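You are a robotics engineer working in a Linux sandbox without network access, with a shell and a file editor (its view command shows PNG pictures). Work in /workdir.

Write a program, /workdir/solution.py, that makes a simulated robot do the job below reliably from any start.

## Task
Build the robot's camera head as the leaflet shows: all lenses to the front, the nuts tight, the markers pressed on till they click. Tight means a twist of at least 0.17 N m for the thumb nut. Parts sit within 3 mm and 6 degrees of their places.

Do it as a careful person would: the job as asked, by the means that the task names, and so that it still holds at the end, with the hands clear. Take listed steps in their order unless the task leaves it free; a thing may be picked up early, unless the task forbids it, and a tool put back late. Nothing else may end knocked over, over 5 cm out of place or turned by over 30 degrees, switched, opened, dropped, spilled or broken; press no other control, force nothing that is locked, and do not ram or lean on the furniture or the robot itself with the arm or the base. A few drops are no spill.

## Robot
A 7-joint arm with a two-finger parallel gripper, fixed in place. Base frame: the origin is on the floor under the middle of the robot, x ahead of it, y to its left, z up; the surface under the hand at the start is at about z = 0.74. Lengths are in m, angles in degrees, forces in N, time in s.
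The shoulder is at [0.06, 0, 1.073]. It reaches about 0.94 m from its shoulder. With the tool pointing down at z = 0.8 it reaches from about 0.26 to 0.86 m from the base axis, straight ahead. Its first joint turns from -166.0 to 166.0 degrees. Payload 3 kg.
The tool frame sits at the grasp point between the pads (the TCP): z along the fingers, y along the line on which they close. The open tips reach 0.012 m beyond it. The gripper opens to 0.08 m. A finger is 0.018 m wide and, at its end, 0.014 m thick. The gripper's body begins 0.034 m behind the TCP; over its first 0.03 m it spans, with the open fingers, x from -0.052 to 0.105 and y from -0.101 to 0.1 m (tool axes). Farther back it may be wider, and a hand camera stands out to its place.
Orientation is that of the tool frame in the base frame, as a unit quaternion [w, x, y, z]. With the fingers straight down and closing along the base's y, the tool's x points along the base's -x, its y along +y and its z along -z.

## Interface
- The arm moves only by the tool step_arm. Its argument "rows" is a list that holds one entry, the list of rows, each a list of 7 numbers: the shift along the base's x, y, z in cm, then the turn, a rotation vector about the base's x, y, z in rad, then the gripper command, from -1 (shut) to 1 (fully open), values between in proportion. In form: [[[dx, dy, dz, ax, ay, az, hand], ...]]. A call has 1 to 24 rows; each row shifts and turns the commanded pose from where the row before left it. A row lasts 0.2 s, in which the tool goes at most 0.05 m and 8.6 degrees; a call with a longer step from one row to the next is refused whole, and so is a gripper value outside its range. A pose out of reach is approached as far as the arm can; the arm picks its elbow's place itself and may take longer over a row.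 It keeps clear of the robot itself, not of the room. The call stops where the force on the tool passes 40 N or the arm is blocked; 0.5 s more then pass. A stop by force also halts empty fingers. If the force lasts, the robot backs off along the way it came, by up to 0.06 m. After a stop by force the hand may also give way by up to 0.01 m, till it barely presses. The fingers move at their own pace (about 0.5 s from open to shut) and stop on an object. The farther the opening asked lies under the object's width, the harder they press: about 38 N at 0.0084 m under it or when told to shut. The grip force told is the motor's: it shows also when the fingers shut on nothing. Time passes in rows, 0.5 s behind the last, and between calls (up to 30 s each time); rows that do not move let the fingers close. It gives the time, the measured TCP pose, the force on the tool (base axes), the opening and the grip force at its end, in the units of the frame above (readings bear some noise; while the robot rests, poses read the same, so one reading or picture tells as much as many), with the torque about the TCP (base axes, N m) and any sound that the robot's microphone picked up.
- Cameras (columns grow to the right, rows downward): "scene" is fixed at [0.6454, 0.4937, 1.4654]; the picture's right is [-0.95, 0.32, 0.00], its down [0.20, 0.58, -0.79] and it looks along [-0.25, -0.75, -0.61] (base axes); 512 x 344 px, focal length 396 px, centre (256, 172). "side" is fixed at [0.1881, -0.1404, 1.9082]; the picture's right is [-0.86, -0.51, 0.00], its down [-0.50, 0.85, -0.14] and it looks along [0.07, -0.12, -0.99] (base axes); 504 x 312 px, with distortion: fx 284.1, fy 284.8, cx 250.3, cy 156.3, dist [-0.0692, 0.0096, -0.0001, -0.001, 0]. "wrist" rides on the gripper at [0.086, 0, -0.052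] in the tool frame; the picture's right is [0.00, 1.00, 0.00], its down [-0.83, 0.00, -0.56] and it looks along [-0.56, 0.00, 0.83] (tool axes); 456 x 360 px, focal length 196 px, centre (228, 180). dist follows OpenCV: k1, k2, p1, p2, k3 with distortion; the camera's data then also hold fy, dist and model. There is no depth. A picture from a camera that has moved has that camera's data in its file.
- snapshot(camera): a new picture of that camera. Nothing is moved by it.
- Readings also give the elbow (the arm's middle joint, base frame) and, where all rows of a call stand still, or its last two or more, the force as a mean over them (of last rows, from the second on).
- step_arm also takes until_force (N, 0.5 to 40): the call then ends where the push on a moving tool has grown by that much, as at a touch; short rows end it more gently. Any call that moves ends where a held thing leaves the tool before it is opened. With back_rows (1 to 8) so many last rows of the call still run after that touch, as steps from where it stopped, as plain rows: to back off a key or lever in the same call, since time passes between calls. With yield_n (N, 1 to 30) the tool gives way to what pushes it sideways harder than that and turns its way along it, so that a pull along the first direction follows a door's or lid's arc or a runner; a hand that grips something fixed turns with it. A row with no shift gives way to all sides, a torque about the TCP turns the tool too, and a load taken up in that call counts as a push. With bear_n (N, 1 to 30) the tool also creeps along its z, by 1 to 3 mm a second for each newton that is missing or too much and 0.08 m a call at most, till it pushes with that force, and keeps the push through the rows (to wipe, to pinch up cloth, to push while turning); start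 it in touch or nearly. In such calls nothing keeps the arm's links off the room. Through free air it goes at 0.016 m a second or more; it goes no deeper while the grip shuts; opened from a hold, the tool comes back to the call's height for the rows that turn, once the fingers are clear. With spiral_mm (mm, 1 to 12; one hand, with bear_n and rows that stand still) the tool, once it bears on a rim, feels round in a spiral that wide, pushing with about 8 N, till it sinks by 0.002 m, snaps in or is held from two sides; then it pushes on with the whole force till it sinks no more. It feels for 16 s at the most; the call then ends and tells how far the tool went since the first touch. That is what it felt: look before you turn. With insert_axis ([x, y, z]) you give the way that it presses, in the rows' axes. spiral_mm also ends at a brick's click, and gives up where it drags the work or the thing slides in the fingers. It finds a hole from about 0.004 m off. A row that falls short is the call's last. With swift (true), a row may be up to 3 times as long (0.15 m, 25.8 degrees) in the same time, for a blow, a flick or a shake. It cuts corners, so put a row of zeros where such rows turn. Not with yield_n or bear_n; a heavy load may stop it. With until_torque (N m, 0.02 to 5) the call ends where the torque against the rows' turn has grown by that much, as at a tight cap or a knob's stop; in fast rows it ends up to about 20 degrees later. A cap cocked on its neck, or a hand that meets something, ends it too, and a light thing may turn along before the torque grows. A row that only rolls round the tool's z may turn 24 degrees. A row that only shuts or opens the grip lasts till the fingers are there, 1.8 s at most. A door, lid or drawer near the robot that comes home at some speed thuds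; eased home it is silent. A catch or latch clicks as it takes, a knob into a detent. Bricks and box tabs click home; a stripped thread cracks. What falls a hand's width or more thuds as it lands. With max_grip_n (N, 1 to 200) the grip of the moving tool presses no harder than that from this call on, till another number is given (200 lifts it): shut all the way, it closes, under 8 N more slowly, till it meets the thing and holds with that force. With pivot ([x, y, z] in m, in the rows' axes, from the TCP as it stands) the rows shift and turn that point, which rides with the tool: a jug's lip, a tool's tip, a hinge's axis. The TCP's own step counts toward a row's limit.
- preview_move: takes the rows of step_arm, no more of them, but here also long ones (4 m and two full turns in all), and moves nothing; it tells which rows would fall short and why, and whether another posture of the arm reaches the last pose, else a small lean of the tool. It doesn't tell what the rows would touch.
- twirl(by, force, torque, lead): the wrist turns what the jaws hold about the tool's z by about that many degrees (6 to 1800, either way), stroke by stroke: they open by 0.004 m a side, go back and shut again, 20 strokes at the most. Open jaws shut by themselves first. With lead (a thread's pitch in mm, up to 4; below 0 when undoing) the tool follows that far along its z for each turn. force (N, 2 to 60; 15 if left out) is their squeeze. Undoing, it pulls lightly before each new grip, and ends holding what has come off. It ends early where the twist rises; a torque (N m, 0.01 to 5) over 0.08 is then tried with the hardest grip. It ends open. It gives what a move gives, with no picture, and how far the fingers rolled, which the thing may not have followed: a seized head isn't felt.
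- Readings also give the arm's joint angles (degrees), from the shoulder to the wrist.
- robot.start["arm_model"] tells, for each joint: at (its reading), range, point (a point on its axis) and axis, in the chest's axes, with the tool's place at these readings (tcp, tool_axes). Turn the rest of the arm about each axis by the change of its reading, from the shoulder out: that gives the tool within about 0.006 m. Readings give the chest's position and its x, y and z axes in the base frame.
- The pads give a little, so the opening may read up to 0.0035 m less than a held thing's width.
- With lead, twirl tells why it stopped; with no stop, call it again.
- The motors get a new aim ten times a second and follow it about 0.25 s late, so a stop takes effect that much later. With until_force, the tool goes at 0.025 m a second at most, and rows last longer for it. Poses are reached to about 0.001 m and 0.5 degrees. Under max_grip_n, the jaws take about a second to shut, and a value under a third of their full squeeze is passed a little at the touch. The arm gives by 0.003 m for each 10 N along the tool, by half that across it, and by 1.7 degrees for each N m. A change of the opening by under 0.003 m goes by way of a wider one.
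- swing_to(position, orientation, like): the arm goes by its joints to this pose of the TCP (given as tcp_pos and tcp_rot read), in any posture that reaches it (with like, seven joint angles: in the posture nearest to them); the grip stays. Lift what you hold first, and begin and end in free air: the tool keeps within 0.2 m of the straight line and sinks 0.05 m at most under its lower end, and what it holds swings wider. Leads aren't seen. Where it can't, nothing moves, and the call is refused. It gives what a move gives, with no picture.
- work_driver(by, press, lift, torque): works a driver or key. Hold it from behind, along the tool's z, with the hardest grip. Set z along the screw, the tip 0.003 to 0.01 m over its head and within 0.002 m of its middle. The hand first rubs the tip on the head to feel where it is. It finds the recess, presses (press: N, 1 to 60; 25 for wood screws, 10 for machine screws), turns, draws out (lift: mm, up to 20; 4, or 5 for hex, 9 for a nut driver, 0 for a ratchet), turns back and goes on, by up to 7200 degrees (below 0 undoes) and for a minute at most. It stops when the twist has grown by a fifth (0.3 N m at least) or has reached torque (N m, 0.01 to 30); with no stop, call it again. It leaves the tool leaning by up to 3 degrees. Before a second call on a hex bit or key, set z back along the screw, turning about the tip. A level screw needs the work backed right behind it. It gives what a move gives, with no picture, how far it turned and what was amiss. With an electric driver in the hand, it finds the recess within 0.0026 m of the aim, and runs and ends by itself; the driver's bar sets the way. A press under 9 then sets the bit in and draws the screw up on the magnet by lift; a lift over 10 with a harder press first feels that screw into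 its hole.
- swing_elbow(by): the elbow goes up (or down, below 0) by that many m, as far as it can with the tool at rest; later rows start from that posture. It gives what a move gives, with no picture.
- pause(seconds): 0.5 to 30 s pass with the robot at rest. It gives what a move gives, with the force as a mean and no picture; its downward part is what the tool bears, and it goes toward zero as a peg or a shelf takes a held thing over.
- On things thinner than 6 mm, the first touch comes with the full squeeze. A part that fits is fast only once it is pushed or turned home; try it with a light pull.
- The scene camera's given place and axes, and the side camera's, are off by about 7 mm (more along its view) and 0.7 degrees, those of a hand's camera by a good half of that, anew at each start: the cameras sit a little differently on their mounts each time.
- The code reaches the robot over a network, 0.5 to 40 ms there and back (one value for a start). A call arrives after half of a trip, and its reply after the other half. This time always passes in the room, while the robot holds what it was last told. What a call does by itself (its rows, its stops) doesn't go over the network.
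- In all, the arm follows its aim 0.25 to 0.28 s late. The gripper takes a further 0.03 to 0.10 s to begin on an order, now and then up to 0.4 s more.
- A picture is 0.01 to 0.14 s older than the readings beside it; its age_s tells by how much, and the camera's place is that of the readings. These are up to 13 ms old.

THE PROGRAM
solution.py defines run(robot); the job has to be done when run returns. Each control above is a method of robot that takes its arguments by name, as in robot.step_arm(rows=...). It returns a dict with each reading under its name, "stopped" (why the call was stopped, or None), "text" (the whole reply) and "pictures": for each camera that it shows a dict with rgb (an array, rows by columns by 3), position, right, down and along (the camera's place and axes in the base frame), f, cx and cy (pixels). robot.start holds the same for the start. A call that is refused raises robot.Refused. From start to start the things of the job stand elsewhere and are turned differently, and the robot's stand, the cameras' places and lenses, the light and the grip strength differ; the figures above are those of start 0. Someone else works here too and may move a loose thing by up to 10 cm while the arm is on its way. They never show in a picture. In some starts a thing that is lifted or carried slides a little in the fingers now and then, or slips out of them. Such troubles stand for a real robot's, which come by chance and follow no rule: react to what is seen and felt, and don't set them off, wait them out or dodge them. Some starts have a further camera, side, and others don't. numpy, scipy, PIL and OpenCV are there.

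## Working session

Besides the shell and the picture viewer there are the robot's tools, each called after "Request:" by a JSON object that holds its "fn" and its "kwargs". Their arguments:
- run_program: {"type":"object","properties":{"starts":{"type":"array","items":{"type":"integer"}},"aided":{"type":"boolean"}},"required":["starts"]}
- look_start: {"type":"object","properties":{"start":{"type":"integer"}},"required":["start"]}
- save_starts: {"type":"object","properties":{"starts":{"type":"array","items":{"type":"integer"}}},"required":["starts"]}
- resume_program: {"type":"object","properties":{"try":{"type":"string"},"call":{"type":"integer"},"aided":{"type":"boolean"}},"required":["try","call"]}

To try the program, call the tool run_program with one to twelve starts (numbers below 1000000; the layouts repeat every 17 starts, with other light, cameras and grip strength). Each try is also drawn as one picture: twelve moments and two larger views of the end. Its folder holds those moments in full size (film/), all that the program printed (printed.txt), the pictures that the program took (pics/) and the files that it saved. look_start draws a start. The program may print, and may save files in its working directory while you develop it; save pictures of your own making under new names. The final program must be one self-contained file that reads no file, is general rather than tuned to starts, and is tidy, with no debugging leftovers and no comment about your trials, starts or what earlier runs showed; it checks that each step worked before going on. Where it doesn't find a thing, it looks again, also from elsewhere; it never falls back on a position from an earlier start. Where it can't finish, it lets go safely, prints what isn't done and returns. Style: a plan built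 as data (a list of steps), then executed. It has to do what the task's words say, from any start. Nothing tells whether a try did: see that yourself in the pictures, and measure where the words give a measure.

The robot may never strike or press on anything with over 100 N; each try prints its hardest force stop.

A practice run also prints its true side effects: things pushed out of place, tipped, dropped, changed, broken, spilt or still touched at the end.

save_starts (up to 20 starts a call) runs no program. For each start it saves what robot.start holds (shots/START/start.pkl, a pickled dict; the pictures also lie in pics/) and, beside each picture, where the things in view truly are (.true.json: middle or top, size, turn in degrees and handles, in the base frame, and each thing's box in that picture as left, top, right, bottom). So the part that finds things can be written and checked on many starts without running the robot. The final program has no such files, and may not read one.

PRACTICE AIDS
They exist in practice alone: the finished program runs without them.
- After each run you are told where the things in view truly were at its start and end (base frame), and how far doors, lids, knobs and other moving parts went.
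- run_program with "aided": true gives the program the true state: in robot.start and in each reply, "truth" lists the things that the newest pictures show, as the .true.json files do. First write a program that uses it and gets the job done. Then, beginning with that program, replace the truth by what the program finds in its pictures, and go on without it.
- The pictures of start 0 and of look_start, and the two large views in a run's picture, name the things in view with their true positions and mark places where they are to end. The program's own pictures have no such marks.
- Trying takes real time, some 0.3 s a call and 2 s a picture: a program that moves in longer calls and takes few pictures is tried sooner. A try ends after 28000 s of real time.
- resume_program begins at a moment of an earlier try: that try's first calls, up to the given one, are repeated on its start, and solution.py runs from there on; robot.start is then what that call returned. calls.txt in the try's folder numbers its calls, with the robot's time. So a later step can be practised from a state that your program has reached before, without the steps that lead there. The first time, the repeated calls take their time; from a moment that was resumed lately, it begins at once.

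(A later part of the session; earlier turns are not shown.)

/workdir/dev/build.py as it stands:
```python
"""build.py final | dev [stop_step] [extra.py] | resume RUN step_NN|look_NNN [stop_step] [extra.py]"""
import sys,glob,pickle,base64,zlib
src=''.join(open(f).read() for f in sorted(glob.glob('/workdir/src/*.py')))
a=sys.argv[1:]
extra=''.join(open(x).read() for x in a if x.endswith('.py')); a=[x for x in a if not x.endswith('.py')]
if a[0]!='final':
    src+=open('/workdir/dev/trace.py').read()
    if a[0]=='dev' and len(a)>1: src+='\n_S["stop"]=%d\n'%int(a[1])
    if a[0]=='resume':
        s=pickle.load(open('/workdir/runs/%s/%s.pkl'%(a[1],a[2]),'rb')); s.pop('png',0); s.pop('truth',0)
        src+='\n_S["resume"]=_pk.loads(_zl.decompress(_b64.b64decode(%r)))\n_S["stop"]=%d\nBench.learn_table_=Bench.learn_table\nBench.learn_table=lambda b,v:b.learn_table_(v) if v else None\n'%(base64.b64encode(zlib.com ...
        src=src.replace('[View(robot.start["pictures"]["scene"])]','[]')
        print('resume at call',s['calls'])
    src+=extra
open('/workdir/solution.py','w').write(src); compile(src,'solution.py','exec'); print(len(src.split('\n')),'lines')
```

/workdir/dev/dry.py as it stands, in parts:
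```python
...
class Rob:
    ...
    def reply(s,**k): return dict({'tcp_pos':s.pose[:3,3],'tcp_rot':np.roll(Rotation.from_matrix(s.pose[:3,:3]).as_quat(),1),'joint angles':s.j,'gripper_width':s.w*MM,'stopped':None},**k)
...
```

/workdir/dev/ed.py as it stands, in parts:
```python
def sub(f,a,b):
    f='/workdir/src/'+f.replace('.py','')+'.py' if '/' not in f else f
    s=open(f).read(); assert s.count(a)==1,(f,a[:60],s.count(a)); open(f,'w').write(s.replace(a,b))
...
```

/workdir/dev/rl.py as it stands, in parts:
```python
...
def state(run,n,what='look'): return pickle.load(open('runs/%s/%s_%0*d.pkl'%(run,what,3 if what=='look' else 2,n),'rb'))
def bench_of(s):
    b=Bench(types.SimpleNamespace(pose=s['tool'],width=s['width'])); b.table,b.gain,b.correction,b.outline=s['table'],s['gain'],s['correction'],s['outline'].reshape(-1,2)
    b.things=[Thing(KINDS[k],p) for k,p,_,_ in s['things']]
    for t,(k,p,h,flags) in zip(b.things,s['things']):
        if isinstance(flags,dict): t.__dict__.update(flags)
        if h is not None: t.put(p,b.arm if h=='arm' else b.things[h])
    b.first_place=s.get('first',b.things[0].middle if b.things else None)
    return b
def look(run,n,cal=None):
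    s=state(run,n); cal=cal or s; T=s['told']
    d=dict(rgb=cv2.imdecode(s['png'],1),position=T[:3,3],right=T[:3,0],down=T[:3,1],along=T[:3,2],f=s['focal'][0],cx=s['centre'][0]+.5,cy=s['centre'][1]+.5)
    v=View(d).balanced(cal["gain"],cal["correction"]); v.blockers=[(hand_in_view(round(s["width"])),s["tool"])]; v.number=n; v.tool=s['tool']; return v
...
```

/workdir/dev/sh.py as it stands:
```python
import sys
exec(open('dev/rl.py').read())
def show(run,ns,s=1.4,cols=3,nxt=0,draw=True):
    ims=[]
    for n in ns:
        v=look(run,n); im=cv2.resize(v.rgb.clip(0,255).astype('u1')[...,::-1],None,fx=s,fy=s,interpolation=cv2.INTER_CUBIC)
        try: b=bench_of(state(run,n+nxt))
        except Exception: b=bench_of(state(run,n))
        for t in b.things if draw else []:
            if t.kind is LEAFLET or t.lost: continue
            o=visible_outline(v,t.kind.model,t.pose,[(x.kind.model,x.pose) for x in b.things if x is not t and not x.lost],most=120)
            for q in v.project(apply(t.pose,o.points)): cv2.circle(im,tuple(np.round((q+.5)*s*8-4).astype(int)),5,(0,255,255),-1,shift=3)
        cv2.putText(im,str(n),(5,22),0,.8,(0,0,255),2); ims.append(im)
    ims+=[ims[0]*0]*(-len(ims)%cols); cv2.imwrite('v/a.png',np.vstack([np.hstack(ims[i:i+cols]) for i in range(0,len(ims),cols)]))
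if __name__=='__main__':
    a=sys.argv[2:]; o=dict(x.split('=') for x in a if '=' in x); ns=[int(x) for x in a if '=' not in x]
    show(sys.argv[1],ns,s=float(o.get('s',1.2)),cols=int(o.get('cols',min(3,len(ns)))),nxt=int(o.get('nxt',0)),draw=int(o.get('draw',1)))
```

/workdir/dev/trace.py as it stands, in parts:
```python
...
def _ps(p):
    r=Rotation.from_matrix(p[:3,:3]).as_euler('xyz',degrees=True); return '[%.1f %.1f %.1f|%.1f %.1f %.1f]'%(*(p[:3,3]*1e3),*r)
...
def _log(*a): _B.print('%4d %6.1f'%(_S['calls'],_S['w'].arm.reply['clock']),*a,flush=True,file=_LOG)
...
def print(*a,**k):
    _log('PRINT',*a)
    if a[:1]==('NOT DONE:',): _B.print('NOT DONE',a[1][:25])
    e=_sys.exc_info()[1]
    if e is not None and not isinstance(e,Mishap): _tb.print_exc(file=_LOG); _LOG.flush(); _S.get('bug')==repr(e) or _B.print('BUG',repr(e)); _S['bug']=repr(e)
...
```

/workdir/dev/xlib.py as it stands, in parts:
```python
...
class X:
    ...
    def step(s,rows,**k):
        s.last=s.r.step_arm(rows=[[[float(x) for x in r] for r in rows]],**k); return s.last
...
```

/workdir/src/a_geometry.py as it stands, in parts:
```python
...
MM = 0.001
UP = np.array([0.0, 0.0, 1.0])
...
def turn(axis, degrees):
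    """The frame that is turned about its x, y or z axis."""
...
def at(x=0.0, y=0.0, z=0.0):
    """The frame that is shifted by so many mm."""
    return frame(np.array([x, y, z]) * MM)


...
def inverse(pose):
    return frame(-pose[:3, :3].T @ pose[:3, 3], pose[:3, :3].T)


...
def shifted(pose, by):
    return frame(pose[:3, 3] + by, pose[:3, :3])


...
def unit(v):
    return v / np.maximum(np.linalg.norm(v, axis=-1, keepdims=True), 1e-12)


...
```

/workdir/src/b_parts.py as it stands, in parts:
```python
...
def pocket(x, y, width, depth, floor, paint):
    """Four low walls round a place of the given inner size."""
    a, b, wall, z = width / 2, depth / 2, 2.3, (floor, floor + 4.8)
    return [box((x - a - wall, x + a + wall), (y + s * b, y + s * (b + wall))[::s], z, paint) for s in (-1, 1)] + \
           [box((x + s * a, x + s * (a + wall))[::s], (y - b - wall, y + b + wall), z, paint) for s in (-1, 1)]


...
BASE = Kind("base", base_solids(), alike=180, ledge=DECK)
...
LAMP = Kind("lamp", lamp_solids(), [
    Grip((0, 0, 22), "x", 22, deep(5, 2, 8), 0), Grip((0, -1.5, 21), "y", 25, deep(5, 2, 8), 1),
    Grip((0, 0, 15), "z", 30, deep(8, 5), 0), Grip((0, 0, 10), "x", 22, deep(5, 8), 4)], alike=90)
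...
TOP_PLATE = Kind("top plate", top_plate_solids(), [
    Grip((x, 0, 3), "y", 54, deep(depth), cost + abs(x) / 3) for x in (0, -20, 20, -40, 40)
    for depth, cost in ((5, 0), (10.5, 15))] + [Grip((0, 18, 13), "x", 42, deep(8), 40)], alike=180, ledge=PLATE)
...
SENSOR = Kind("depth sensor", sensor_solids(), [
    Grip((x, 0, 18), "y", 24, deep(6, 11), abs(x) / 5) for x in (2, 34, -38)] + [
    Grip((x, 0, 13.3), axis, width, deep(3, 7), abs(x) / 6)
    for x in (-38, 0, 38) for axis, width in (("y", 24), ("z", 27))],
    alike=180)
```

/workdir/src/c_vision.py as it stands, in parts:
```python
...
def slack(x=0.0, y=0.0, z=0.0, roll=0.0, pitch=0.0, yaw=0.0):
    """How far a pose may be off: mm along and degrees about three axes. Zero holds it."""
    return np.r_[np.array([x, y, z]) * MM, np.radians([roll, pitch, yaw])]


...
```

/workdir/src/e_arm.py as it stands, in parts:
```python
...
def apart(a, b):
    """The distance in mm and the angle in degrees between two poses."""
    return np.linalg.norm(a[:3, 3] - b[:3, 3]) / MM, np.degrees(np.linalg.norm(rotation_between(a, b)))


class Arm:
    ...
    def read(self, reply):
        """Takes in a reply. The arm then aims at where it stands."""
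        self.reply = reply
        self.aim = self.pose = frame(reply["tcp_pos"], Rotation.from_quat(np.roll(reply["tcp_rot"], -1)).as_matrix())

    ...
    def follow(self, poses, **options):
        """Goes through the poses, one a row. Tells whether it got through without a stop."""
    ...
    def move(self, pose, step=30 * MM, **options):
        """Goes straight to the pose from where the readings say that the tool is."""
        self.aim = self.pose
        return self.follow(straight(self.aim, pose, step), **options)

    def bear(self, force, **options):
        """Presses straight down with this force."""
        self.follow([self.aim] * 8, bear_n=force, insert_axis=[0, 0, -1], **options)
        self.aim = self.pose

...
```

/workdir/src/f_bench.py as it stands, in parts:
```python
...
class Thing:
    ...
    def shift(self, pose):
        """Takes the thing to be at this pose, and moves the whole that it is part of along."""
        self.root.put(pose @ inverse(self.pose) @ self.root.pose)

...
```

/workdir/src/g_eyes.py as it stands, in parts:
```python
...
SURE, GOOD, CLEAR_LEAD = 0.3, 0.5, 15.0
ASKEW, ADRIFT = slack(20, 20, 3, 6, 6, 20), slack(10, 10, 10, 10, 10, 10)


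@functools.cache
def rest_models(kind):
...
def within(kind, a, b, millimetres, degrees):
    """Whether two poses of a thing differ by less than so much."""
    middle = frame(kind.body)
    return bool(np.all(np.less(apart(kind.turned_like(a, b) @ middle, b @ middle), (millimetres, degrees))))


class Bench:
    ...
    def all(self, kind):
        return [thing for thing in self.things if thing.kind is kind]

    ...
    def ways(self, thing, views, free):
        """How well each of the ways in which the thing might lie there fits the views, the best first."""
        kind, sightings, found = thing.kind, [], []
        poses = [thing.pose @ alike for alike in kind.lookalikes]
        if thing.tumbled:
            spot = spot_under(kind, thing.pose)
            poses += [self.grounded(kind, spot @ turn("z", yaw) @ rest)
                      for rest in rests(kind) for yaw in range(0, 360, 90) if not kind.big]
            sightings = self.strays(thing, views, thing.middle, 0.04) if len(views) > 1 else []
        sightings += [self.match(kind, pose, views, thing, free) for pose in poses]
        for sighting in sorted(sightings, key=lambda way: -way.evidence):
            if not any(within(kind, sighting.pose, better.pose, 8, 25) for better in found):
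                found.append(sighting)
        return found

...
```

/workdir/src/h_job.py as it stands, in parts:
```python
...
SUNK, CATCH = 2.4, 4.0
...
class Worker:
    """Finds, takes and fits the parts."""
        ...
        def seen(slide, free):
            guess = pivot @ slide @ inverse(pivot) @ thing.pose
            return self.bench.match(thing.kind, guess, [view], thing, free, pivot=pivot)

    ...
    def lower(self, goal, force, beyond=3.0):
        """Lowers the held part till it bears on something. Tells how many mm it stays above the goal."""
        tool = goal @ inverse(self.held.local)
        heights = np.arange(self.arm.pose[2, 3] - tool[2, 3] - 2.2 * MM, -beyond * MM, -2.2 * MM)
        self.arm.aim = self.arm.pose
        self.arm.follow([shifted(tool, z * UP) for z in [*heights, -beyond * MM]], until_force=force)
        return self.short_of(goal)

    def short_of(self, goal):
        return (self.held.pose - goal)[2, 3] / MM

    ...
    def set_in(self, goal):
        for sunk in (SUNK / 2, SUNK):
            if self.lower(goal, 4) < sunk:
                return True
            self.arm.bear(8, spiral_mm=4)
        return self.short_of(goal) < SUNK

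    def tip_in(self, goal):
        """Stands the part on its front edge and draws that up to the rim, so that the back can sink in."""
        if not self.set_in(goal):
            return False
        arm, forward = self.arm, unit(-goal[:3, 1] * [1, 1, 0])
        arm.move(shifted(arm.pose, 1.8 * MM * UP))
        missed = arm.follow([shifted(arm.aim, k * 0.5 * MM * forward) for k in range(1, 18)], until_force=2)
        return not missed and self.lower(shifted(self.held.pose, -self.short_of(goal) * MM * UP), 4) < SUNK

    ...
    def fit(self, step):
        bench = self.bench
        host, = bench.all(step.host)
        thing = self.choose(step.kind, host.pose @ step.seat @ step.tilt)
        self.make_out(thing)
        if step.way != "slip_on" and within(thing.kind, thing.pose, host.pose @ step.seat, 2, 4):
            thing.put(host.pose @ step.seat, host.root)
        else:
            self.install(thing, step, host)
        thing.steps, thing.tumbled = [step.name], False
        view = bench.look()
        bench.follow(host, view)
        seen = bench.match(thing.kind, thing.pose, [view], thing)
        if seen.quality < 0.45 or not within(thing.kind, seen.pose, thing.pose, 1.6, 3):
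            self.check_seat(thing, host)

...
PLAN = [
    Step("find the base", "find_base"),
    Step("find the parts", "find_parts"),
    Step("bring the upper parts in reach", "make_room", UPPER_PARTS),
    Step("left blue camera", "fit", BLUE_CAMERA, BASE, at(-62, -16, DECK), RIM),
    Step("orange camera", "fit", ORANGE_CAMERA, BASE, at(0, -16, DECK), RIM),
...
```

```bash
cd /workdir && python - <<'E'
exec(open('dev/rl.py').read())
def ps(p):
    r=Rotation.from_matrix(p[:3,:3]).as_euler('xyz',degrees=True); return '[%.1f %.1f %.1f|%.1f %.1f %.1f]'%(*(p[:3,3]*1e3),*r)
run='037_start151'; last=None
for k in range(1,35):
    try: b=bench_of(state(run,k,'step'))
    except Exception as e: continue
    p=b.all(BASE)[0].pose
    if last is None or apart(p,last)[0]>1.2: print(k,PLAN[k].name,ps(p))
    last=p
for run,ns in (('037_start151',(100,101,102)),('037_start144',(100,101,102))):
  for n in ns:
    b=bench_of(state(run,n)); print(run,n,ps(inverse(b.all(TOP_PLATE)[0].pose)@b.all(SENSOR)[0].pose),ps(inverse(b.all(TOP_PLATE)[0].pose)@b.arm.pose))
E
python dev/sh.py 037_start151 100 101 s=1.7 cols=2
```

```text
1 find the parts [519.1 -82.0 740.6|0.0 0.0 -103.9]
15 tighten the front left thumb nut [515.9 -78.5 740.6|0.0 0.0 -103.6]
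17 tighten the back left thumb nut [515.0 -78.2 740.6|0.0 0.0 -103.3]
21 tighten the back right thumb nut [514.2 -78.1 740.6|0.0 0.0 -104.5]
037_start151 100 [438.0 -101.0 -88.0|0.0 0.0 -8.8] [436.2 -100.7 -58.8|-179.9 -17.9 -8.7]
037_start151 101 [0.1 -9.5 39.0|25.9 -0.1 0.1] [-1.3 -22.1 65.4|-152.9 -16.1 -7.9]
037_start151 102 [-0.0 -11.0 6.0|0.0 0.0 0.0] [-0.9 -21.4 72.1|-153.0 -16.0 -8.0]
037_start144 100 [213.9 -39.1 -88.0|0.0 0.0 -5.4] [215.7 -39.4 -58.9|-179.8 -0.1 -5.5]
037_start144 101 [0.1 -9.4 39.4|26.1 0.2 -0.1] [2.3 -22.0 65.6|-153.7 0.1 -0.3]
037_start144 102 [0.0 -11.0 6.0|-0.0 0.0 0.0] [2.4 -24.4 72.6|-153.8 0.1 -0.3]
```

View /workdir/v/a.png

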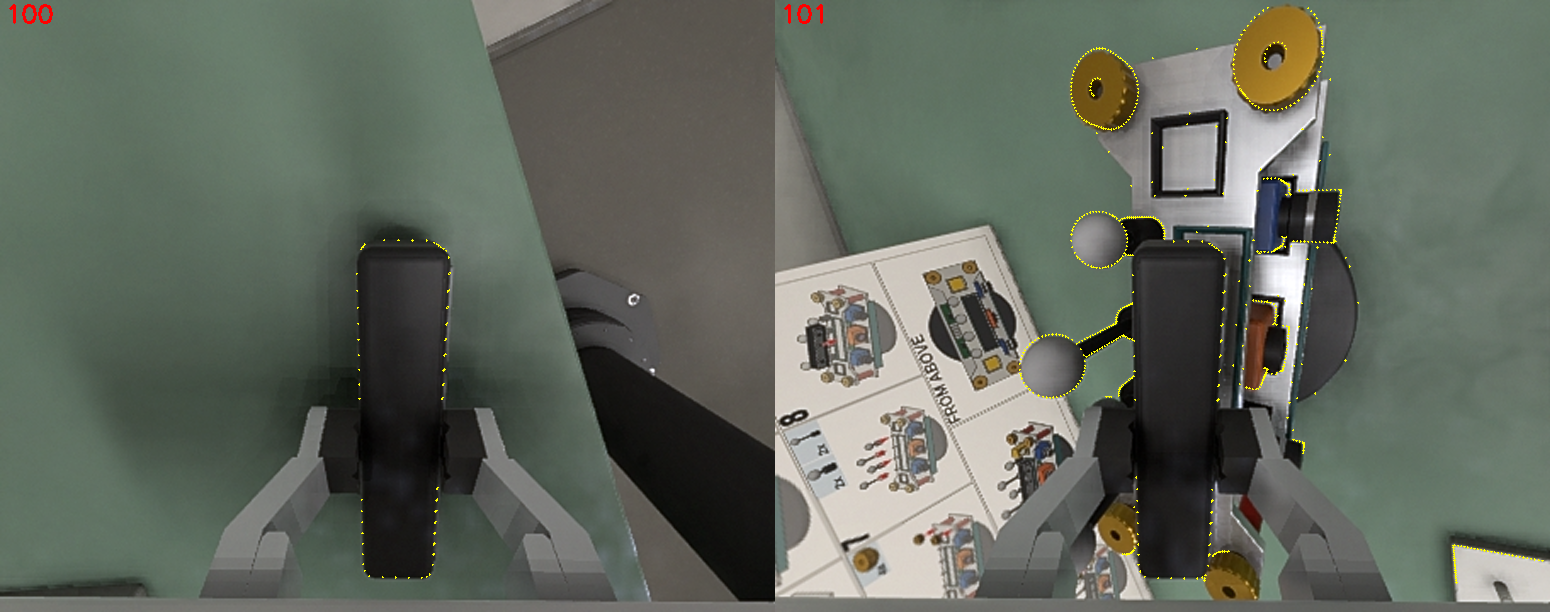

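```bash
cd /workdir && cp -r src src_v9 && python - <<'E'
exec(open('dev/ed.py').read())
sub('h_job','''        """Stands the part on its front edge and draws that up to the rim, so that the back can sink in."""''',
'''        """Stands the part on its front edge and draws that to the rim till it is felt twice. The back then sinks in."""''')
sub('h_job','''        missed = arm.follow([shifted(arm.aim, k * 0.5 * MM * forward) for k in range(1, 18)], until_force=2)
''','''        beyond = shifted(arm.aim, 11 * MM * forward)
        missed = any(arm.move(beyond, 0.5 * MM, until_force=3) for _ in range(2))
''')
sub('h_job','''        if seen.quality < 0.45 or not within(thing.kind, seen.pose, thing.pose, 1.6, 3):''',
'''        if step.way == "tip_in" or seen.quality < 0.45 or not within(thing.kind, seen.pose, thing.pose, 1.6, 3):''')
sub('g_eyes','''        """How well each of the ways in which the thing might lie there fits the views, the best first."""
        kind, sightings, found = thing.kind, [], []
        poses = [thing.pose @ alike for alike in kind.lookalikes]
''','''        """How well the ways in which the thing might lie there fit the views, the best first. A tie keeps the old."""
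        def merit(way):
            return way.evidence + CLEAR_LEAD / 3 * (thing.tumbled and within(kind, way.pose, thing.pose, 8, 25))

        kind, sightings, found = thing.kind, [], []
        poses = [thing.pose @ alike for alike in kind.lookalikes + [PERCHED] * (kind is SENSOR and thing.seated)]
''')
sub('g_eyes','''        for sighting in sorted(sightings, key=lambda way: -way.evidence):
            if not any(within(kind, sighting.pose, better.pose, 8, 25) for better in found):''','''        for sighting in sorted(sightings, key=merit, reverse=True):
            if not any(within(kind, sighting.pose, better.pose, 8, 25) for better in found):''')
sub('g_eyes','''ASKEW, ADRIFT = slack(20, 20, 3, 6, 6, 20), slack(10, 10, 10, 10, 10, 10)
''','''ASKEW, ADRIFT = slack(20, 20, 3, 6, 6, 20), slack(10, 10, 10, 10, 10, 10)
# How the sensor lies when its back has stayed on the rim of its pocket.
PERCHED = at(y=-7) @ turn("x", 16) @ at(y=12)
''')
E
cat dev/ed.py; awk 'length>120' src/*.py
cat > dev/perch.py <<'E'
exec(open('dev/rl.py').read())
import glob,re,sys
def ps(p):
    r=Rotation.from_matrix(p[:3,:3]).as_euler('xyz',degrees=True); return '[%.1f %.1f %.1f|%.1f %.1f %.1f]'%(*(p[:3,3]*1e3),*r)
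for d in sorted(glob.glob('runs/037_*')+glob.glob('runs/036_*')):
    run=d[5:]; t=open(d+'/log.txt').read()
    m=re.findall(r'ways depth sensor \[(\d+), (\d+), (\d+)\]',t)
    if not m or 'NOT DONE' in t: continue
    ns=[int(x) for x in m[-1]]; views=[look(run,n) for n in ns]; b=bench_of(state(run,34 if run>='037' else 32,'step')); s=b.all(SENSOR)[0]
    r=b.ways(s,views,ASKEW)[0]; print(run[-3:],'q%.2f e%4.0f %-32s'%(r.quality,r.evidence,ps(inverse(s.pose)@r.pose)),within(SENSOR,r.pose,s.pose,2.4,5.5))
E
python dev/perch.py; python dev/build.py resume 037_start151 step_30 31
```

```text
def sub(f,a,b):
    f='/workdir/src/'+f.replace('.py','')+'.py' if '/' not in f else f
    s=open(f).read(); assert s.count(a)==1,(f,a[:60],s.count(a)); open(f,'w').write(s.replace(a,b))
def cut(f,a,b,new=''):
    """replace from the start of a up to (not including) b"""
    f='/workdir/src/'+f.replace('.py','')+'.py' if '/' not in f else f
    s=open(f).read(); assert s.count(a)==1,(f,a[:60],s.count(a)); i=s.index(a); j=s.index(b,i+1) if b else len(s); open(f,'w').write(s[:i]+new+s[j:])
132 q0.66 e 254 [0.0 0.4 -0.0|0.4 -0.2 0.1]      True
133 q0.69 e 289 [0.1 0.4 0.1|-0.4 -0.1 -0.0]     True
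134 q0.70 e 269 [-0.6 -0.7 -0.4|-2.6 -0.3 -0.0]  True
135 q0.81 e 385 [0.6 -0.8 -0.5|-1.3 -0.5 -0.1]   True
136 q0.74 e 327 [0.4 -1.7 -0.1|-2.5 0.1 -0.3]    True
137 q0.72 e 253 [0.6 -1.2 -0.7|-4.0 0.2 -0.0]    True
138 q0.68 e 286 [0.4 0.3 -0.1|-0.7 -0.0 -0.0]    True
139 q0.80 e 371 [-0.7 -1.2 -0.5|-1.6 0.0 -0.3]   True
140 q0.70 e 215 [0.7 -1.1 -0.4|-2.4 -0.0 0.3]    True
141 q0.83 e 376 [-0.6 -1.1 0.2|-1.4 0.1 0.0]     True
142 q0.77 e 345 [-0.8 -0.2 -0.1|-0.3 0.0 0.1]    True
143 q0.67 e 205 [-0.8 0.4 -0.0|-0.2 0.2 0.2]     True
144 q0.85 e 401 [0.6 -1.0 -0.4|-1.9 -0.3 -0.1]   True
145 q0.73 e 279 [-0.3 -1.7 -0.3|-2.5 0.0 0.2]    True
146 q0.83 e 385 [0.1 -1.1 -0.1|-1.6 -0.2 0.0]    True
148 q0.80 e 374 [0.2 -1.2 0.3|-1.9 0.8 0.4]      True
149 q0.79 e 317 [0.7 -1.0 -0.6|-2.2 -0.2 -0.0]   True
150 q0.66 e 266 [-0.3 0.0 -0.4|-0.7 -0.1 0.0]    True
151 q0.79 e 310 [0.0 6.4 4.4|21.2 0.5 0.3]       False
152 q0.73 e 333 [-0.1 -0.3 -0.1|-0.2 0.2 -0.1]   True
153 q0.61 e 243 [0.2 -0.4 0.3|-2.0 0.6 0.4]      True
154 q0.71 e 261 [-0.8 -0.8 -0.8|-3.6 0.2 -0.0]   True
159 q0.74 e 352 [0.6 -0.3 0.1|-0.2 -0.1 -0.0]    True
resume at call 474
2512 lines
```

Request:
{"fn": "resume_program", "kwargs": {"try": "037_start151", "call": 474}}

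```text
start 151: the program ran to its end; ended at 1335 s after 42 calls; force stops 0; side effects: none; picture: runs/038_start151/film.png
truly, at the start (base frame, m): head base middle [0.519, -0.082, 0.793], turned -104.0 degrees; blue camera middle [0.482, 0.142, 0.756], turned -85.0 degrees; blue camera middle [0.571, 0.12, 0.756], turned -81.0 degrees; orange camera middle [0.555, 0.219, 0.757], turned -61.0 degrees; circuit board middle [0.474, 0.29, 0.751], turned 103.0 degrees; spacer middle [0.355, 0.317, 0.761], turned -23.0 degrees; spacer middle [0.284, 0.185, 0.761], turned 72.0 degrees; spacer middle [0.374, -0.031, 0.761], turned -7.0 degrees; spacer middle [0.282, -0.144, 0.761], turned 102.0 degrees; top plate middle [0.508, -0.377, 0.768], turned -108.0 degrees; depth sensor middle [0.304, -0.477, 0.753], turned -114.0 degrees; yellow lamp middle [0.666, -0.378, 0.755], turned 69.0 degrees; yellow lamp middle [0.401, -0.245, 0.755], turned 176.0 degrees; thumb nut middle [0.301, -0.078, 0.747], turned 64.0 degrees; thumb nut middle [0.349, -0.234, 0.747], turned -105.0 degrees; thumb nut middle [0.334, -0.368, 0.747], turned -77.0 degrees
truly, at the end (base frame, m): head base middle [0.514, -0.079, 0.793], turned -105.0 degrees; blue camera middle [0.504, -0.012, 0.802], turned -105.0 degrees; blue camera middle [0.472, -0.132, 0.802], turned -105.0 degrees; orange camera middle [0.495, -0.073, 0.803], turned -105.0 degrees; circuit board middle [0.541, -0.086, 0.797], turned 76.0 degrees; spacer middle [0.573, 0.018, 0.807], turned -82.0 degrees; spacer middle [0.517, -0.191, 0.807], turned 36.0 degrees; spacer middle [0.511, 0.034, 0.807], turned -9.0 degrees; spacer middle [0.456, -0.175, 0.807], turned 81.0 degrees; top plate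 middle [0.514, -0.079, 0.836], turned -105.0 degrees; depth sensor middle [0.503, -0.076, 0.847], turned -105.0 degrees; yellow lamp middle [0.666, -0.378, 0.755], turned 69.0 degrees; yellow lamp middle [0.401, -0.245, 0.755], turned 176.0 degrees; thumb nut middle [0.518, -0.191, 0.841], turned 42.0 degrees; thumb nut middle [0.572, 0.018, 0.841], turned -90.0 degrees; thumb nut middle [0.456, -0.175, 0.841], turned -76.0 degrees
stopped as asked
```

```bash
cd /workdir; d=$(ls -d runs/038*); cut -c1-220 $d/log.txt; python dev/build.py resume 037_start151 look_102
```

```text
 474 1253.3 STEP 30 depth sensor
 475 1255.9   ODD SWING [-12.0, 1.0, -0.0, 139.0, -0.0, 40.0, -42.0] [-34.0, 4.0, -3.0, 138.0, 10.0, 33.0, -49.0] [-25.0, 4.0, -12.0, 138.0, 11.0, 34.0, -50.0]
 479 1264.9   match depth sensor [98] q 0.94 e 421 d [-0.9 0.8 0.0|0.0 0.0 0.0]
 479 1264.9   ways depth sensor [98] 0.1s q 0.94 e 421 r0 [304.3 -476.6 740.6|0.0 0.0 -113.6] d [0.0 0.0 0.0|0.0 0.0 0.0] | next [(207, 0)]
 479 1264.9   route depth sensor cost 31 3.1s lean 18/31 w 24 to r0
 483 1278.0   match depth sensor [99] q 0.88 e 224 d [-0.2 -0.6 0.0|0.0 0.0 0.0]
 487 1281.5   match depth sensor [100] q 0.82 e 179 d [-2.0 0.2 0.0|0.0 0.0 0.0]
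 488 1282.9   picked depth sensor w 23.3 local [-9.9 0.2 26.5|179.9 -17.9 0.4]
 493 1293.1   hold [101] 0.1s [-9.9 0.2 26.5|179.9 -17.9 0.4]
 493 1293.1   match top plate [101] q 0.74 e 130 d [-0.4 -0.5 0.0|0.0 0.0 0.1]
 495 1294.6   CALL step_arm {'until_force': 4} | stopped in row 4: TOUCH F [0.5, -0.1, 0.6] T [-0.03, -0.01, 0.0] z 869.7 w 23.3
 495 1296.0   lower short 4.39 F [0.5, -0.1, 0.6] off [0.4 3.3 3.3|0.1 -0.1 -0.1]
 496 1296.0   CALL step_arm {'bear_n': 8, 'spiral_mm': 4} | the tool went since the first touch: [-0.0015, 0.0037, -0.0044] stopped in row 8: it sank and bears again, or is held from two sides F [0.8, -0.6, -0.1] T [0.0,
 497 1309.2   CALL step_arm {'until_force': 4} | stopped in row 2: TOUCH F [0.7, -0.5, 0.8] T [0.03, 0.04, 0.01] z 864.9 w 23.3
 497 1310.2   lower short -0.44 F [0.7, -0.5, 0.8] off [-2.3 -1.5 0.3|-0.2 0.8 0.0]
 499 1310.9   CALL step_arm {'until_force': 3} | stopped in row 6: TOUCH F [-0.1, 3.0, -0.3] T [0.06, -0.03, -0.06] z 866.3 w 23.3
 500 1312.6   CALL step_arm {'until_force': 3} | stopped in row 2: TOUCH F [1.1, 4.2, -0.6] T [0.09, -0.01, 0.01] z 866.2 w 23.3
 501 1313.5   CALL step_arm {'until_force': 4} | stopped in row 2: TOUCH F [0.9, 3.9, -0.9] T [0.08, -0.01, -0.01] z 865.4 w 23.3
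 501 1314.5   lower short 0.10 F [0.9, 3.9, -0.9] off [0.2 -0.7 0.5|0.0 0.3 0.3]
 504 1317.6   match top plate [102] q 0.78 e 157 d [0.7 0.2 0.0|0.0 0.0 -0.1]
 504 1317.6   match depth sensor [102] q 0.69 e 138 d [0.0 -0.4 0.0|0.0 0.0 0.2]
 516 1334.9   match top plate [105] q 0.52 e 87 d [-0.3 0.1 0.0|0.0 0.0 0.0]
 516 1334.9   match top plate [103, 104, 105] q 0.54 e 309 d [-0.4 -0.0 0.0|0.0 0.0 -0.2]
 516 1334.9   ways depth sensor [103, 104, 105] 1.6s q 0.71 e 459 r0 [502.8 -76.0 834.6|0.4 0.2 -104.9] d [0.5 -0.0 0.0|0.4 0.2 0.0] | next [(106, 0)]
 516 1334.9 PRINT done: depth sensor
 516 1334.9 STEP 31 left lamp
resume at call 501
2512 lines
```

```bash
cd /workdir && python - <<'E'
exec(open('dev/ed.py').read())
sub('e_arm','''    def bear(self, force, **options):
        """Presses straight down with this force."""
        self.follow([self.aim] * 8, bear_n=force, insert_axis=[0, 0, -1], **options)''','''    def bear(self, force, way=-UP, **options):
        """Presses with this force, straight down unless told another way."""
        self.follow([self.aim] * 8, bear_n=force, insert_axis=way.tolist(), **options)''')
sub('h_job','''and draws that to the rim till it is felt twice. The back then sinks in."""''','''and presses that against the rim, so that the back can sink in."""''')
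sub('h_job','''        beyond = shifted(arm.aim, 11 * MM * forward)
        missed = any(arm.move(beyond, 0.5 * MM, until_force=3) for _ in range(2))
        return not missed and self.lower(''','''        if arm.move(shifted(arm.aim, 11 * MM * forward), 0.5 * MM, until_force=3):
            return False
        arm.bear(3, forward)
        return self.lower(''')
E
cat > dev/x6.py <<'E'

def _yp(w):
    P=w.bench.all(TOP_PLATE)[0].pose; return _ps(inverse(P)@w.held.pose),np.round(np.array(w.arm.reply['ft_force'])@P[:3,:3],1).tolist()
_N=[0]
def _tip(self,goal):
    _N[0]+=1
    if not self.set_in(goal): return False
    arm, forward = self.arm, unit(-goal[:3, 1] * [1, 1, 0]); _log('  set',*_yp(self))
    arm.move(shifted(arm.pose, 1.8 * MM * UP))
    if _N[0]==1:
        home=arm.pose
        for k in range(2):
            arm.move(shifted(home, -2*MM*forward),MM); _log('  back',*_yp(self))
            arm.bear(3, forward); _log('  bear from afar',*_yp(self))
            arm.move(shifted(home, -1*MM*forward),MM); _log('  back',*_yp(self))
            arm.move(shifted(arm.aim, 12 * MM * forward), 0.5 * MM, until_force=3); _log('  touch',*_yp(self))
            arm.bear(3, forward); _log('  bear',*_yp(self))
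        arm.move(shifted(home, -1.5*MM*forward),MM); _log('  left behind',*_yp(self))
    else:
        arm.move(shifted(arm.aim, 11 * MM * forward), 0.5 * MM, until_force=3); _log('  touch',*_yp(self))
        arm.bear(3, forward); _log('  bear',*_yp(self))
    r=self.lower(shifted(self.held.pose, -self.short_of(goal) * MM * UP), 4) < SUNK; _log('  end',*_yp(self)); return r
Worker.tip_in=_tip
E
python dev/build.py resume 037_start151 step_30 31 dev/x6.py
```

```text
resume at call 474
2536 lines
```

Request:
{"fn": "resume_program", "kwargs": {"try": "037_start151", "call": 474}}

```text
start 151: the program ran to its end; ended at 1347 s after 50 calls; force stops 0; side effects: none; picture: runs/039_start151/film.png
truly, at the start (base frame, m): head base middle [0.519, -0.082, 0.793], turned -104.0 degrees; blue camera middle [0.482, 0.142, 0.756], turned -85.0 degrees; blue camera middle [0.571, 0.12, 0.756], turned -81.0 degrees; orange camera middle [0.555, 0.219, 0.757], turned -61.0 degrees; circuit board middle [0.474, 0.29, 0.751], turned 103.0 degrees; spacer middle [0.355, 0.317, 0.761], turned -23.0 degrees; spacer middle [0.284, 0.185, 0.761], turned 72.0 degrees; spacer middle [0.374, -0.031, 0.761], turned -7.0 degrees; spacer middle [0.282, -0.144, 0.761], turned 102.0 degrees; top plate middle [0.508, -0.377, 0.768], turned -108.0 degrees; depth sensor middle [0.304, -0.477, 0.753], turned -114.0 degrees; yellow lamp middle [0.666, -0.378, 0.755], turned 69.0 degrees; yellow lamp middle [0.401, -0.245, 0.755], turned 176.0 degrees; thumb nut middle [0.301, -0.078, 0.747], turned 64.0 degrees; thumb nut middle [0.349, -0.234, 0.747], turned -105.0 degrees; thumb nut middle [0.334, -0.368, 0.747], turned -77.0 degrees
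truly, at the end (base frame, m): head base middle [0.514, -0.079, 0.793], turned -105.0 degrees; blue camera middle [0.504, -0.012, 0.802], turned -105.0 degrees; blue camera middle [0.472, -0.132, 0.802], turned -105.0 degrees; orange camera middle [0.495, -0.073, 0.803], turned -105.0 degrees; circuit board middle [0.541, -0.086, 0.797], turned 76.0 degrees; spacer middle [0.573, 0.018, 0.807], turned -82.0 degrees; spacer middle [0.517, -0.191, 0.807], turned 36.0 degrees; spacer middle [0.51, 0.034, 0.807], turned -9.0 degrees; spacer middle [0.456, -0.175, 0.807], turned 81.0 degrees; top plate middle [0.514, -0.079, 0.836], turned -105.0 degrees; depth sensor middle [0.502, -0.076, 0.847], turned -105.0 degrees; yellow lamp middle [0.666, -0.378, 0.755], turned 69.0 degrees; yellow lamp middle [0.401, -0.245, 0.755], turned 176.0 degrees; thumb nut middle [0.518, -0.191, 0.841], turned 42.0 degrees; thumb nut middle [0.572, 0.018, 0.841], turned -90.0 degrees; thumb nut middle [0.456, -0.175, 0.841], turned -76.0 degrees
stopped as asked
```

```bash
cd /workdir; d=$(ls -d runs/039*); cut -c1-210 $d/log.txt
```

```text
 474 1253.3 STEP 30 depth sensor
 475 1255.6   ODD SWING [-12.0, 1.0, -0.0, 139.0, -0.0, 40.0, -42.0] [-35.0, 4.0, -3.0, 138.0, 10.0, 33.0, -49.0] [-25.0, 4.0, -13.0, 138.0, 11.0, 33.0, -50.0]
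 479 1263.1   match depth sensor [98] q 0.95 e 430 d [-0.8 0.9 0.0|0.0 0.0 0.1]
 479 1263.1   ways depth sensor [98] 0.1s q 0.95 e 430 r0 [304.3 -476.7 740.6|0.0 0.0 -113.6] d [-0.0 -0.0 0.0|0.0 0.0 -0.0] | next [(204, 0)]
 479 1263.1   route depth sensor cost 31 2.7s lean 18/31 w 24 to r0
 483 1275.8   match depth sensor [99] q 0.88 e 226 d [-0.3 -0.3 0.0|0.0 0.0 -0.1]
 487 1279.3   match depth sensor [100] q 0.81 e 196 d [-2.1 -0.8 0.0|0.0 0.0 0.1]
 488 1280.7   picked depth sensor w 23.5 local [-10.2 0.3 26.7|179.8 -18.1 0.0]
 493 1290.9   hold [101] 0.2s [-10.2 0.3 26.7|179.8 -18.1 0.0]
 493 1290.9   match top plate [101] q 0.74 e 130 d [-0.3 -0.7 0.0|0.0 0.0 0.2]
 495 1292.7   CALL step_arm {'until_force': 4} | stopped in row 4: TOUCH F [0.8, -0.8, -0.3] T [-0.06, 0.04, 0.02] z 870.2 w 23.5
 495 1294.0   lower short 4.59 F [0.8, -0.8, -0.3] off [0.0 2.6 3.8|0.3 0.0 -0.1]
 496 1294.0   CALL step_arm {'bear_n': 8, 'spiral_mm': 4} | the tool went since the first touch: [0.0019, 0.0012, -0.0044] stopped in row 8: it sank and bears again, or is held from two sides F [-0.2, 2.2, 1.0]
 497 1305.8   CALL step_arm {'until_force': 4} | stopped in row 2: TOUCH F [0.2, 4.4, 0.2] T [0.06, 0.0, -0.02] z 865.3 w 23.5
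 497 1306.8   lower short -0.31 F [0.2, 4.4, 0.2] off [-2.2 0.4 -0.5|0.2 0.8 0.2]
 497 1306.8   set [-2.2 -7.7 11.0|26.2 0.7 0.6] [-4.3, -0.9, 0.2]
 499 1308.5   back [-2.0 -6.2 12.2|26.0 0.5 0.1] [-5.7, -1.5, -1.4]
 500 1308.5   CALL step_arm {'bear_n': 3} |  F [3.2, 6.5, -0.6] T [0.19, -0.09, 0.06] z 866.7 w 23.5
 500 1310.6   bear from afar [-2.1 -8.0 12.4|26.3 0.4 0.4] [-7.1, 1.5, -0.6]
 501 1311.5   back [-2.0 -7.6 11.7|25.9 0.6 0.0] [-6.5, -0.4, -0.6]
 502 1311.5   CALL step_arm {'until_force': 3} | stopped in row 12: TOUCH F [2.2, 3.1, 1.4] T [0.05, -0.09, 0.03] z 866.1 w 23.5
 502 1314.3   touch [-1.9 -11.6 11.8|26.2 0.9 0.1] [-3.6, 1.3, 1.4]
 503 1314.3   CALL step_arm {'bear_n': 3} |  F [3.2, 6.3, 0.2] T [0.17, -0.08, 0.01] z 866.1 w 23.5
 503 1316.4   bear [-1.9 -11.7 11.7|25.9 0.5 0.2] [-6.9, 1.5, 0.2]
 504 1318.2   back [-2.0 -7.0 12.1|26.2 0.9 0.1] [-5.3, -1.1, -2.4]
 505 1318.2   CALL step_arm {'bear_n': 3} |  F [2.7, 4.7, -0.2] T [0.1, -0.04, 0.07] z 866.5 w 23.5
 505 1320.3   bear from afar [-2.0 -9.3 12.2|26.4 0.9 0.5] [-5.2, 1.4, -0.2]
 506 1321.4   back [-2.0 -8.2 11.7|26.0 0.4 -0.0] [-4.5, -1.2, -1.7]
 507 1321.4   CALL step_arm {'until_force': 3} | stopped in row 4: TOUCH F [1.3, 2.1, -1.0] T [0.03, -0.02, 0.02] z 866.1 w 23.5
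 507 1322.6   touch [-2.0 -8.4 11.7|26.0 0.5 0.3] [-2.4, 0.7, -1.0]
 508 1322.6   CALL step_arm {'bear_n': 3} |  F [4.2, 3.4, 0.8] T [0.09, -0.13, -0.06] z 866.3 w 23.5
 508 1324.7   bear [-2.0 -11.7 12.0|26.3 0.7 0.3] [-4.3, 3.2, 0.8]
 509 1326.5   left behind [-2.1 -7.5 11.1|25.8 0.6 0.1] [-3.8, -1.6, -0.3]
 510 1326.5   CALL step_arm {'until_force': 4} | stopped in row 2: TOUCH F [0.3, 2.4, 0.1] T [0.1, 0.01, 0.01] z 865.3 w 23.5
 510 1327.4   lower short -0.38 F [0.3, 2.4, 0.1] off [0.1 0.4 -0.6|0.0 -0.2 0.1]
 510 1327.4   end [-2.0 -6.9 10.9|25.9 0.5 0.1] [-2.4, -0.3, 0.1]
 513 1330.2   match top plate [102] q 0.79 e 168 d [0.0 0.1 0.0|0.0 0.0 -0.1]
 513 1330.2   match depth sensor [102] q 0.73 e 125 d [0.4 -0.5 0.0|0.0 0.0 -0.2]
 521 1343.6   ODD SWING [12.0, -9.0, -24.0, 146.0, 8.0, 34.0, -118.0] [-26.0, 3.0, 16.0, 135.0, 1.0, 58.0, -176.0] [-9.0, 2.0, -1.0, 135.0, 1.0, 58.0, -176.0]
 524 1346.7   match top plate [105] q 0.55 e 110 d [0.3 0.8 0.0|0.0 0.0 0.0]
 524 1346.7   match top plate [103, 104, 105] q 0.58 e 370 d [-0.1 -0.4 0.0|0.0 0.0 -0.1]
 524 1346.7   ways depth sensor [103, 104, 105] 1.0s q 0.84 e 577 r0 [502.3 -76.3 834.6|0.3 0.2 -104.8] d [0.6 -0.5 -0.0|0.3 0.2 -0.0] | next [(134, 0)]
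 524 1346.7 PRINT done: depth sensor
 524 1346.7 STEP 31 left lamp
```

```bash
cd /workdir && cat > dev/x6.py <<'E'

_N=[0]; _t0=Worker.tip_in
def _tip(self,goal):
    _N[0]+=1
    if _N[0]>1: return _t0(self,goal)
    self.set_in(goal); arm, forward = self.arm, unit(-goal[:3, 1] * [1, 1, 0])
    P=self.bench.all(TOP_PLATE)[0].pose
    arm.move(shifted(arm.pose, 1.8 * MM * UP))
    y=(inverse(P)@self.held.pose)[1,3]
    arm.move(shifted(arm.pose, (y+2.5*MM)*forward),MM,until_force=8)
    self.lower(shifted(self.held.pose, -self.short_of(goal) * MM * UP), 4); _log('  left at',_ps(inverse(P)@self.held.pose)); return True
Worker.tip_in=_tip
E
python dev/build.py resume 037_start151 step_30 31 dev/x6.py; python - <<'E'
exec(open('dev/rl.py').read())
def ps(p):
    r=Rotation.from_matrix(p[:3,:3]).as_euler('xyz',degrees=True); return '[%.1f %.1f %.1f|%.1f %.1f %.1f]'%(*(p[:3,3]*1e3),*r)
run='037_start147'
for first in (120,140,147):
    b=bench_of(state(run,first)); t=[x for x in b.all(LAMP) if not x.seated][0]; print('prior',ps(t.pose),t.tumbled); V=[]
    for n in range(first,first+4):
        V.append(look(run,n)); w=b.ways(t,V,ASKEW); t.shift(w[0].pose); print('   ',ps(t.pose),[round(x.evidence) for x in w[:3]])
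E
```

```text
resume at call 474
2525 lines
prior [552.0 113.6 754.4|90.0 0.0 103.0] True
    [552.6 114.5 754.7|90.1 -0.7 103.4] [101, 101, 92]
    [552.4 114.5 754.8|90.5 0.0 103.2] [196, 196, 142]
    [552.6 114.4 754.5|90.2 0.1 103.4] [283, 283, 224]
    [552.5 114.4 754.4|89.8 -0.1 103.3] [368, 368, 268]
prior [589.5 37.0 754.4|90.0 0.0 -86.0] True
    [591.2 36.3 754.7|89.6 0.5 -86.8] [101, 101, 92]
    [591.1 36.4 754.7|89.7 0.0 -86.8] [198, 198, 146]
    [591.3 36.3 754.5|89.6 -0.3 -86.8] [285, 285, 222]
    [591.3 36.4 754.4|89.6 -0.1 -86.8] [367, 367, 271]
prior [552.0 113.6 754.4|90.0 0.0 103.0] True
    [551.9 114.1 754.4|90.1 -0.5 103.0] [102, 102, 93]
    [552.0 114.2 754.6|90.4 0.4 102.6] [196, 196, 144]
    [551.9 114.1 754.6|90.4 0.7 102.7] [283, 283, 221]
    [551.9 114.1 754.6|90.2 0.8 102.7] [372, 373, 269]
```

Request:
{"fn": "resume_program", "kwargs": {"try": "037_start151", "call": 474}}

```text
start 151: the program ran to its end; ended at 1887 s after 196 calls; force stops 0; side effects: none; picture: runs/040_start151/film.png
truly, at the start (base frame, m): head base middle [0.519, -0.082, 0.793], turned -104.0 degrees; blue camera middle [0.482, 0.142, 0.756], turned -85.0 degrees; blue camera middle [0.571, 0.12, 0.756], turned -81.0 degrees; orange camera middle [0.555, 0.219, 0.757], turned -61.0 degrees; circuit board middle [0.474, 0.29, 0.751], turned 103.0 degrees; spacer middle [0.355, 0.317, 0.761], turned -23.0 degrees; spacer middle [0.284, 0.185, 0.761], turned 72.0 degrees; spacer middle [0.374, -0.031, 0.761], turned -7.0 degrees; spacer middle [0.282, -0.144, 0.761], turned 102.0 degrees; top plate middle [0.508, -0.377, 0.768], turned -108.0 degrees; depth sensor middle [0.304, -0.477, 0.753], turned -114.0 degrees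; yellow lamp middle [0.666, -0.378, 0.755], turned 69.0 degrees; yellow lamp middle [0.401, -0.245, 0.755], turned 176.0 degrees; thumb nut middle [0.301, -0.078, 0.747], turned 64.0 degrees; thumb nut middle [0.349, -0.234, 0.747], turned -105.0 degrees; thumb nut middle [0.334, -0.368, 0.747], turned -77.0 degrees
truly, at the end (base frame, m): head base middle [0.514, -0.079, 0.793], turned -105.0 degrees; blue camera middle [0.504, -0.012, 0.802], turned -105.0 degrees; blue camera middle [0.472, -0.132, 0.802], turned -105.0 degrees; orange camera middle [0.495, -0.073, 0.803], turned -105.0 degrees; spacer middle [0.573, 0.018, 0.807], turned -82.0 degrees; spacer middle [0.511, 0.034, 0.807], turned -9.0 degrees; spacer middle [0.456, -0.175, 0.807], turned 81.0 degrees; top plate middle [0.514, -0.079, 0.836], turned -105.0 degrees; depth sensor middle [0.509, -0.078, 0.85], turned -105.0 degrees; yellow lamp middle [0.666, -0.378, 0.755], turned 69.0 degrees; yellow lamp middle [0.401, -0.245, 0.755], turned 176.0 degrees; thumb nut middle [0.518, -0.191, 0.841], turned 42.0 degrees; thumb nut middle [0.572, 0.018, 0.841], turned -90.0 degrees; thumb nut middle [0.456, -0.175, 0.841], turned -76.0 degrees; thumb nut middle [0.511, 0.034, 0.841], turned 1.0 degrees; tall marker middle [0.545, -0.031, 0.87], turned -135.0 degrees
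NOT DONE depth sensor, left lamp, 
END at 1887 s
```

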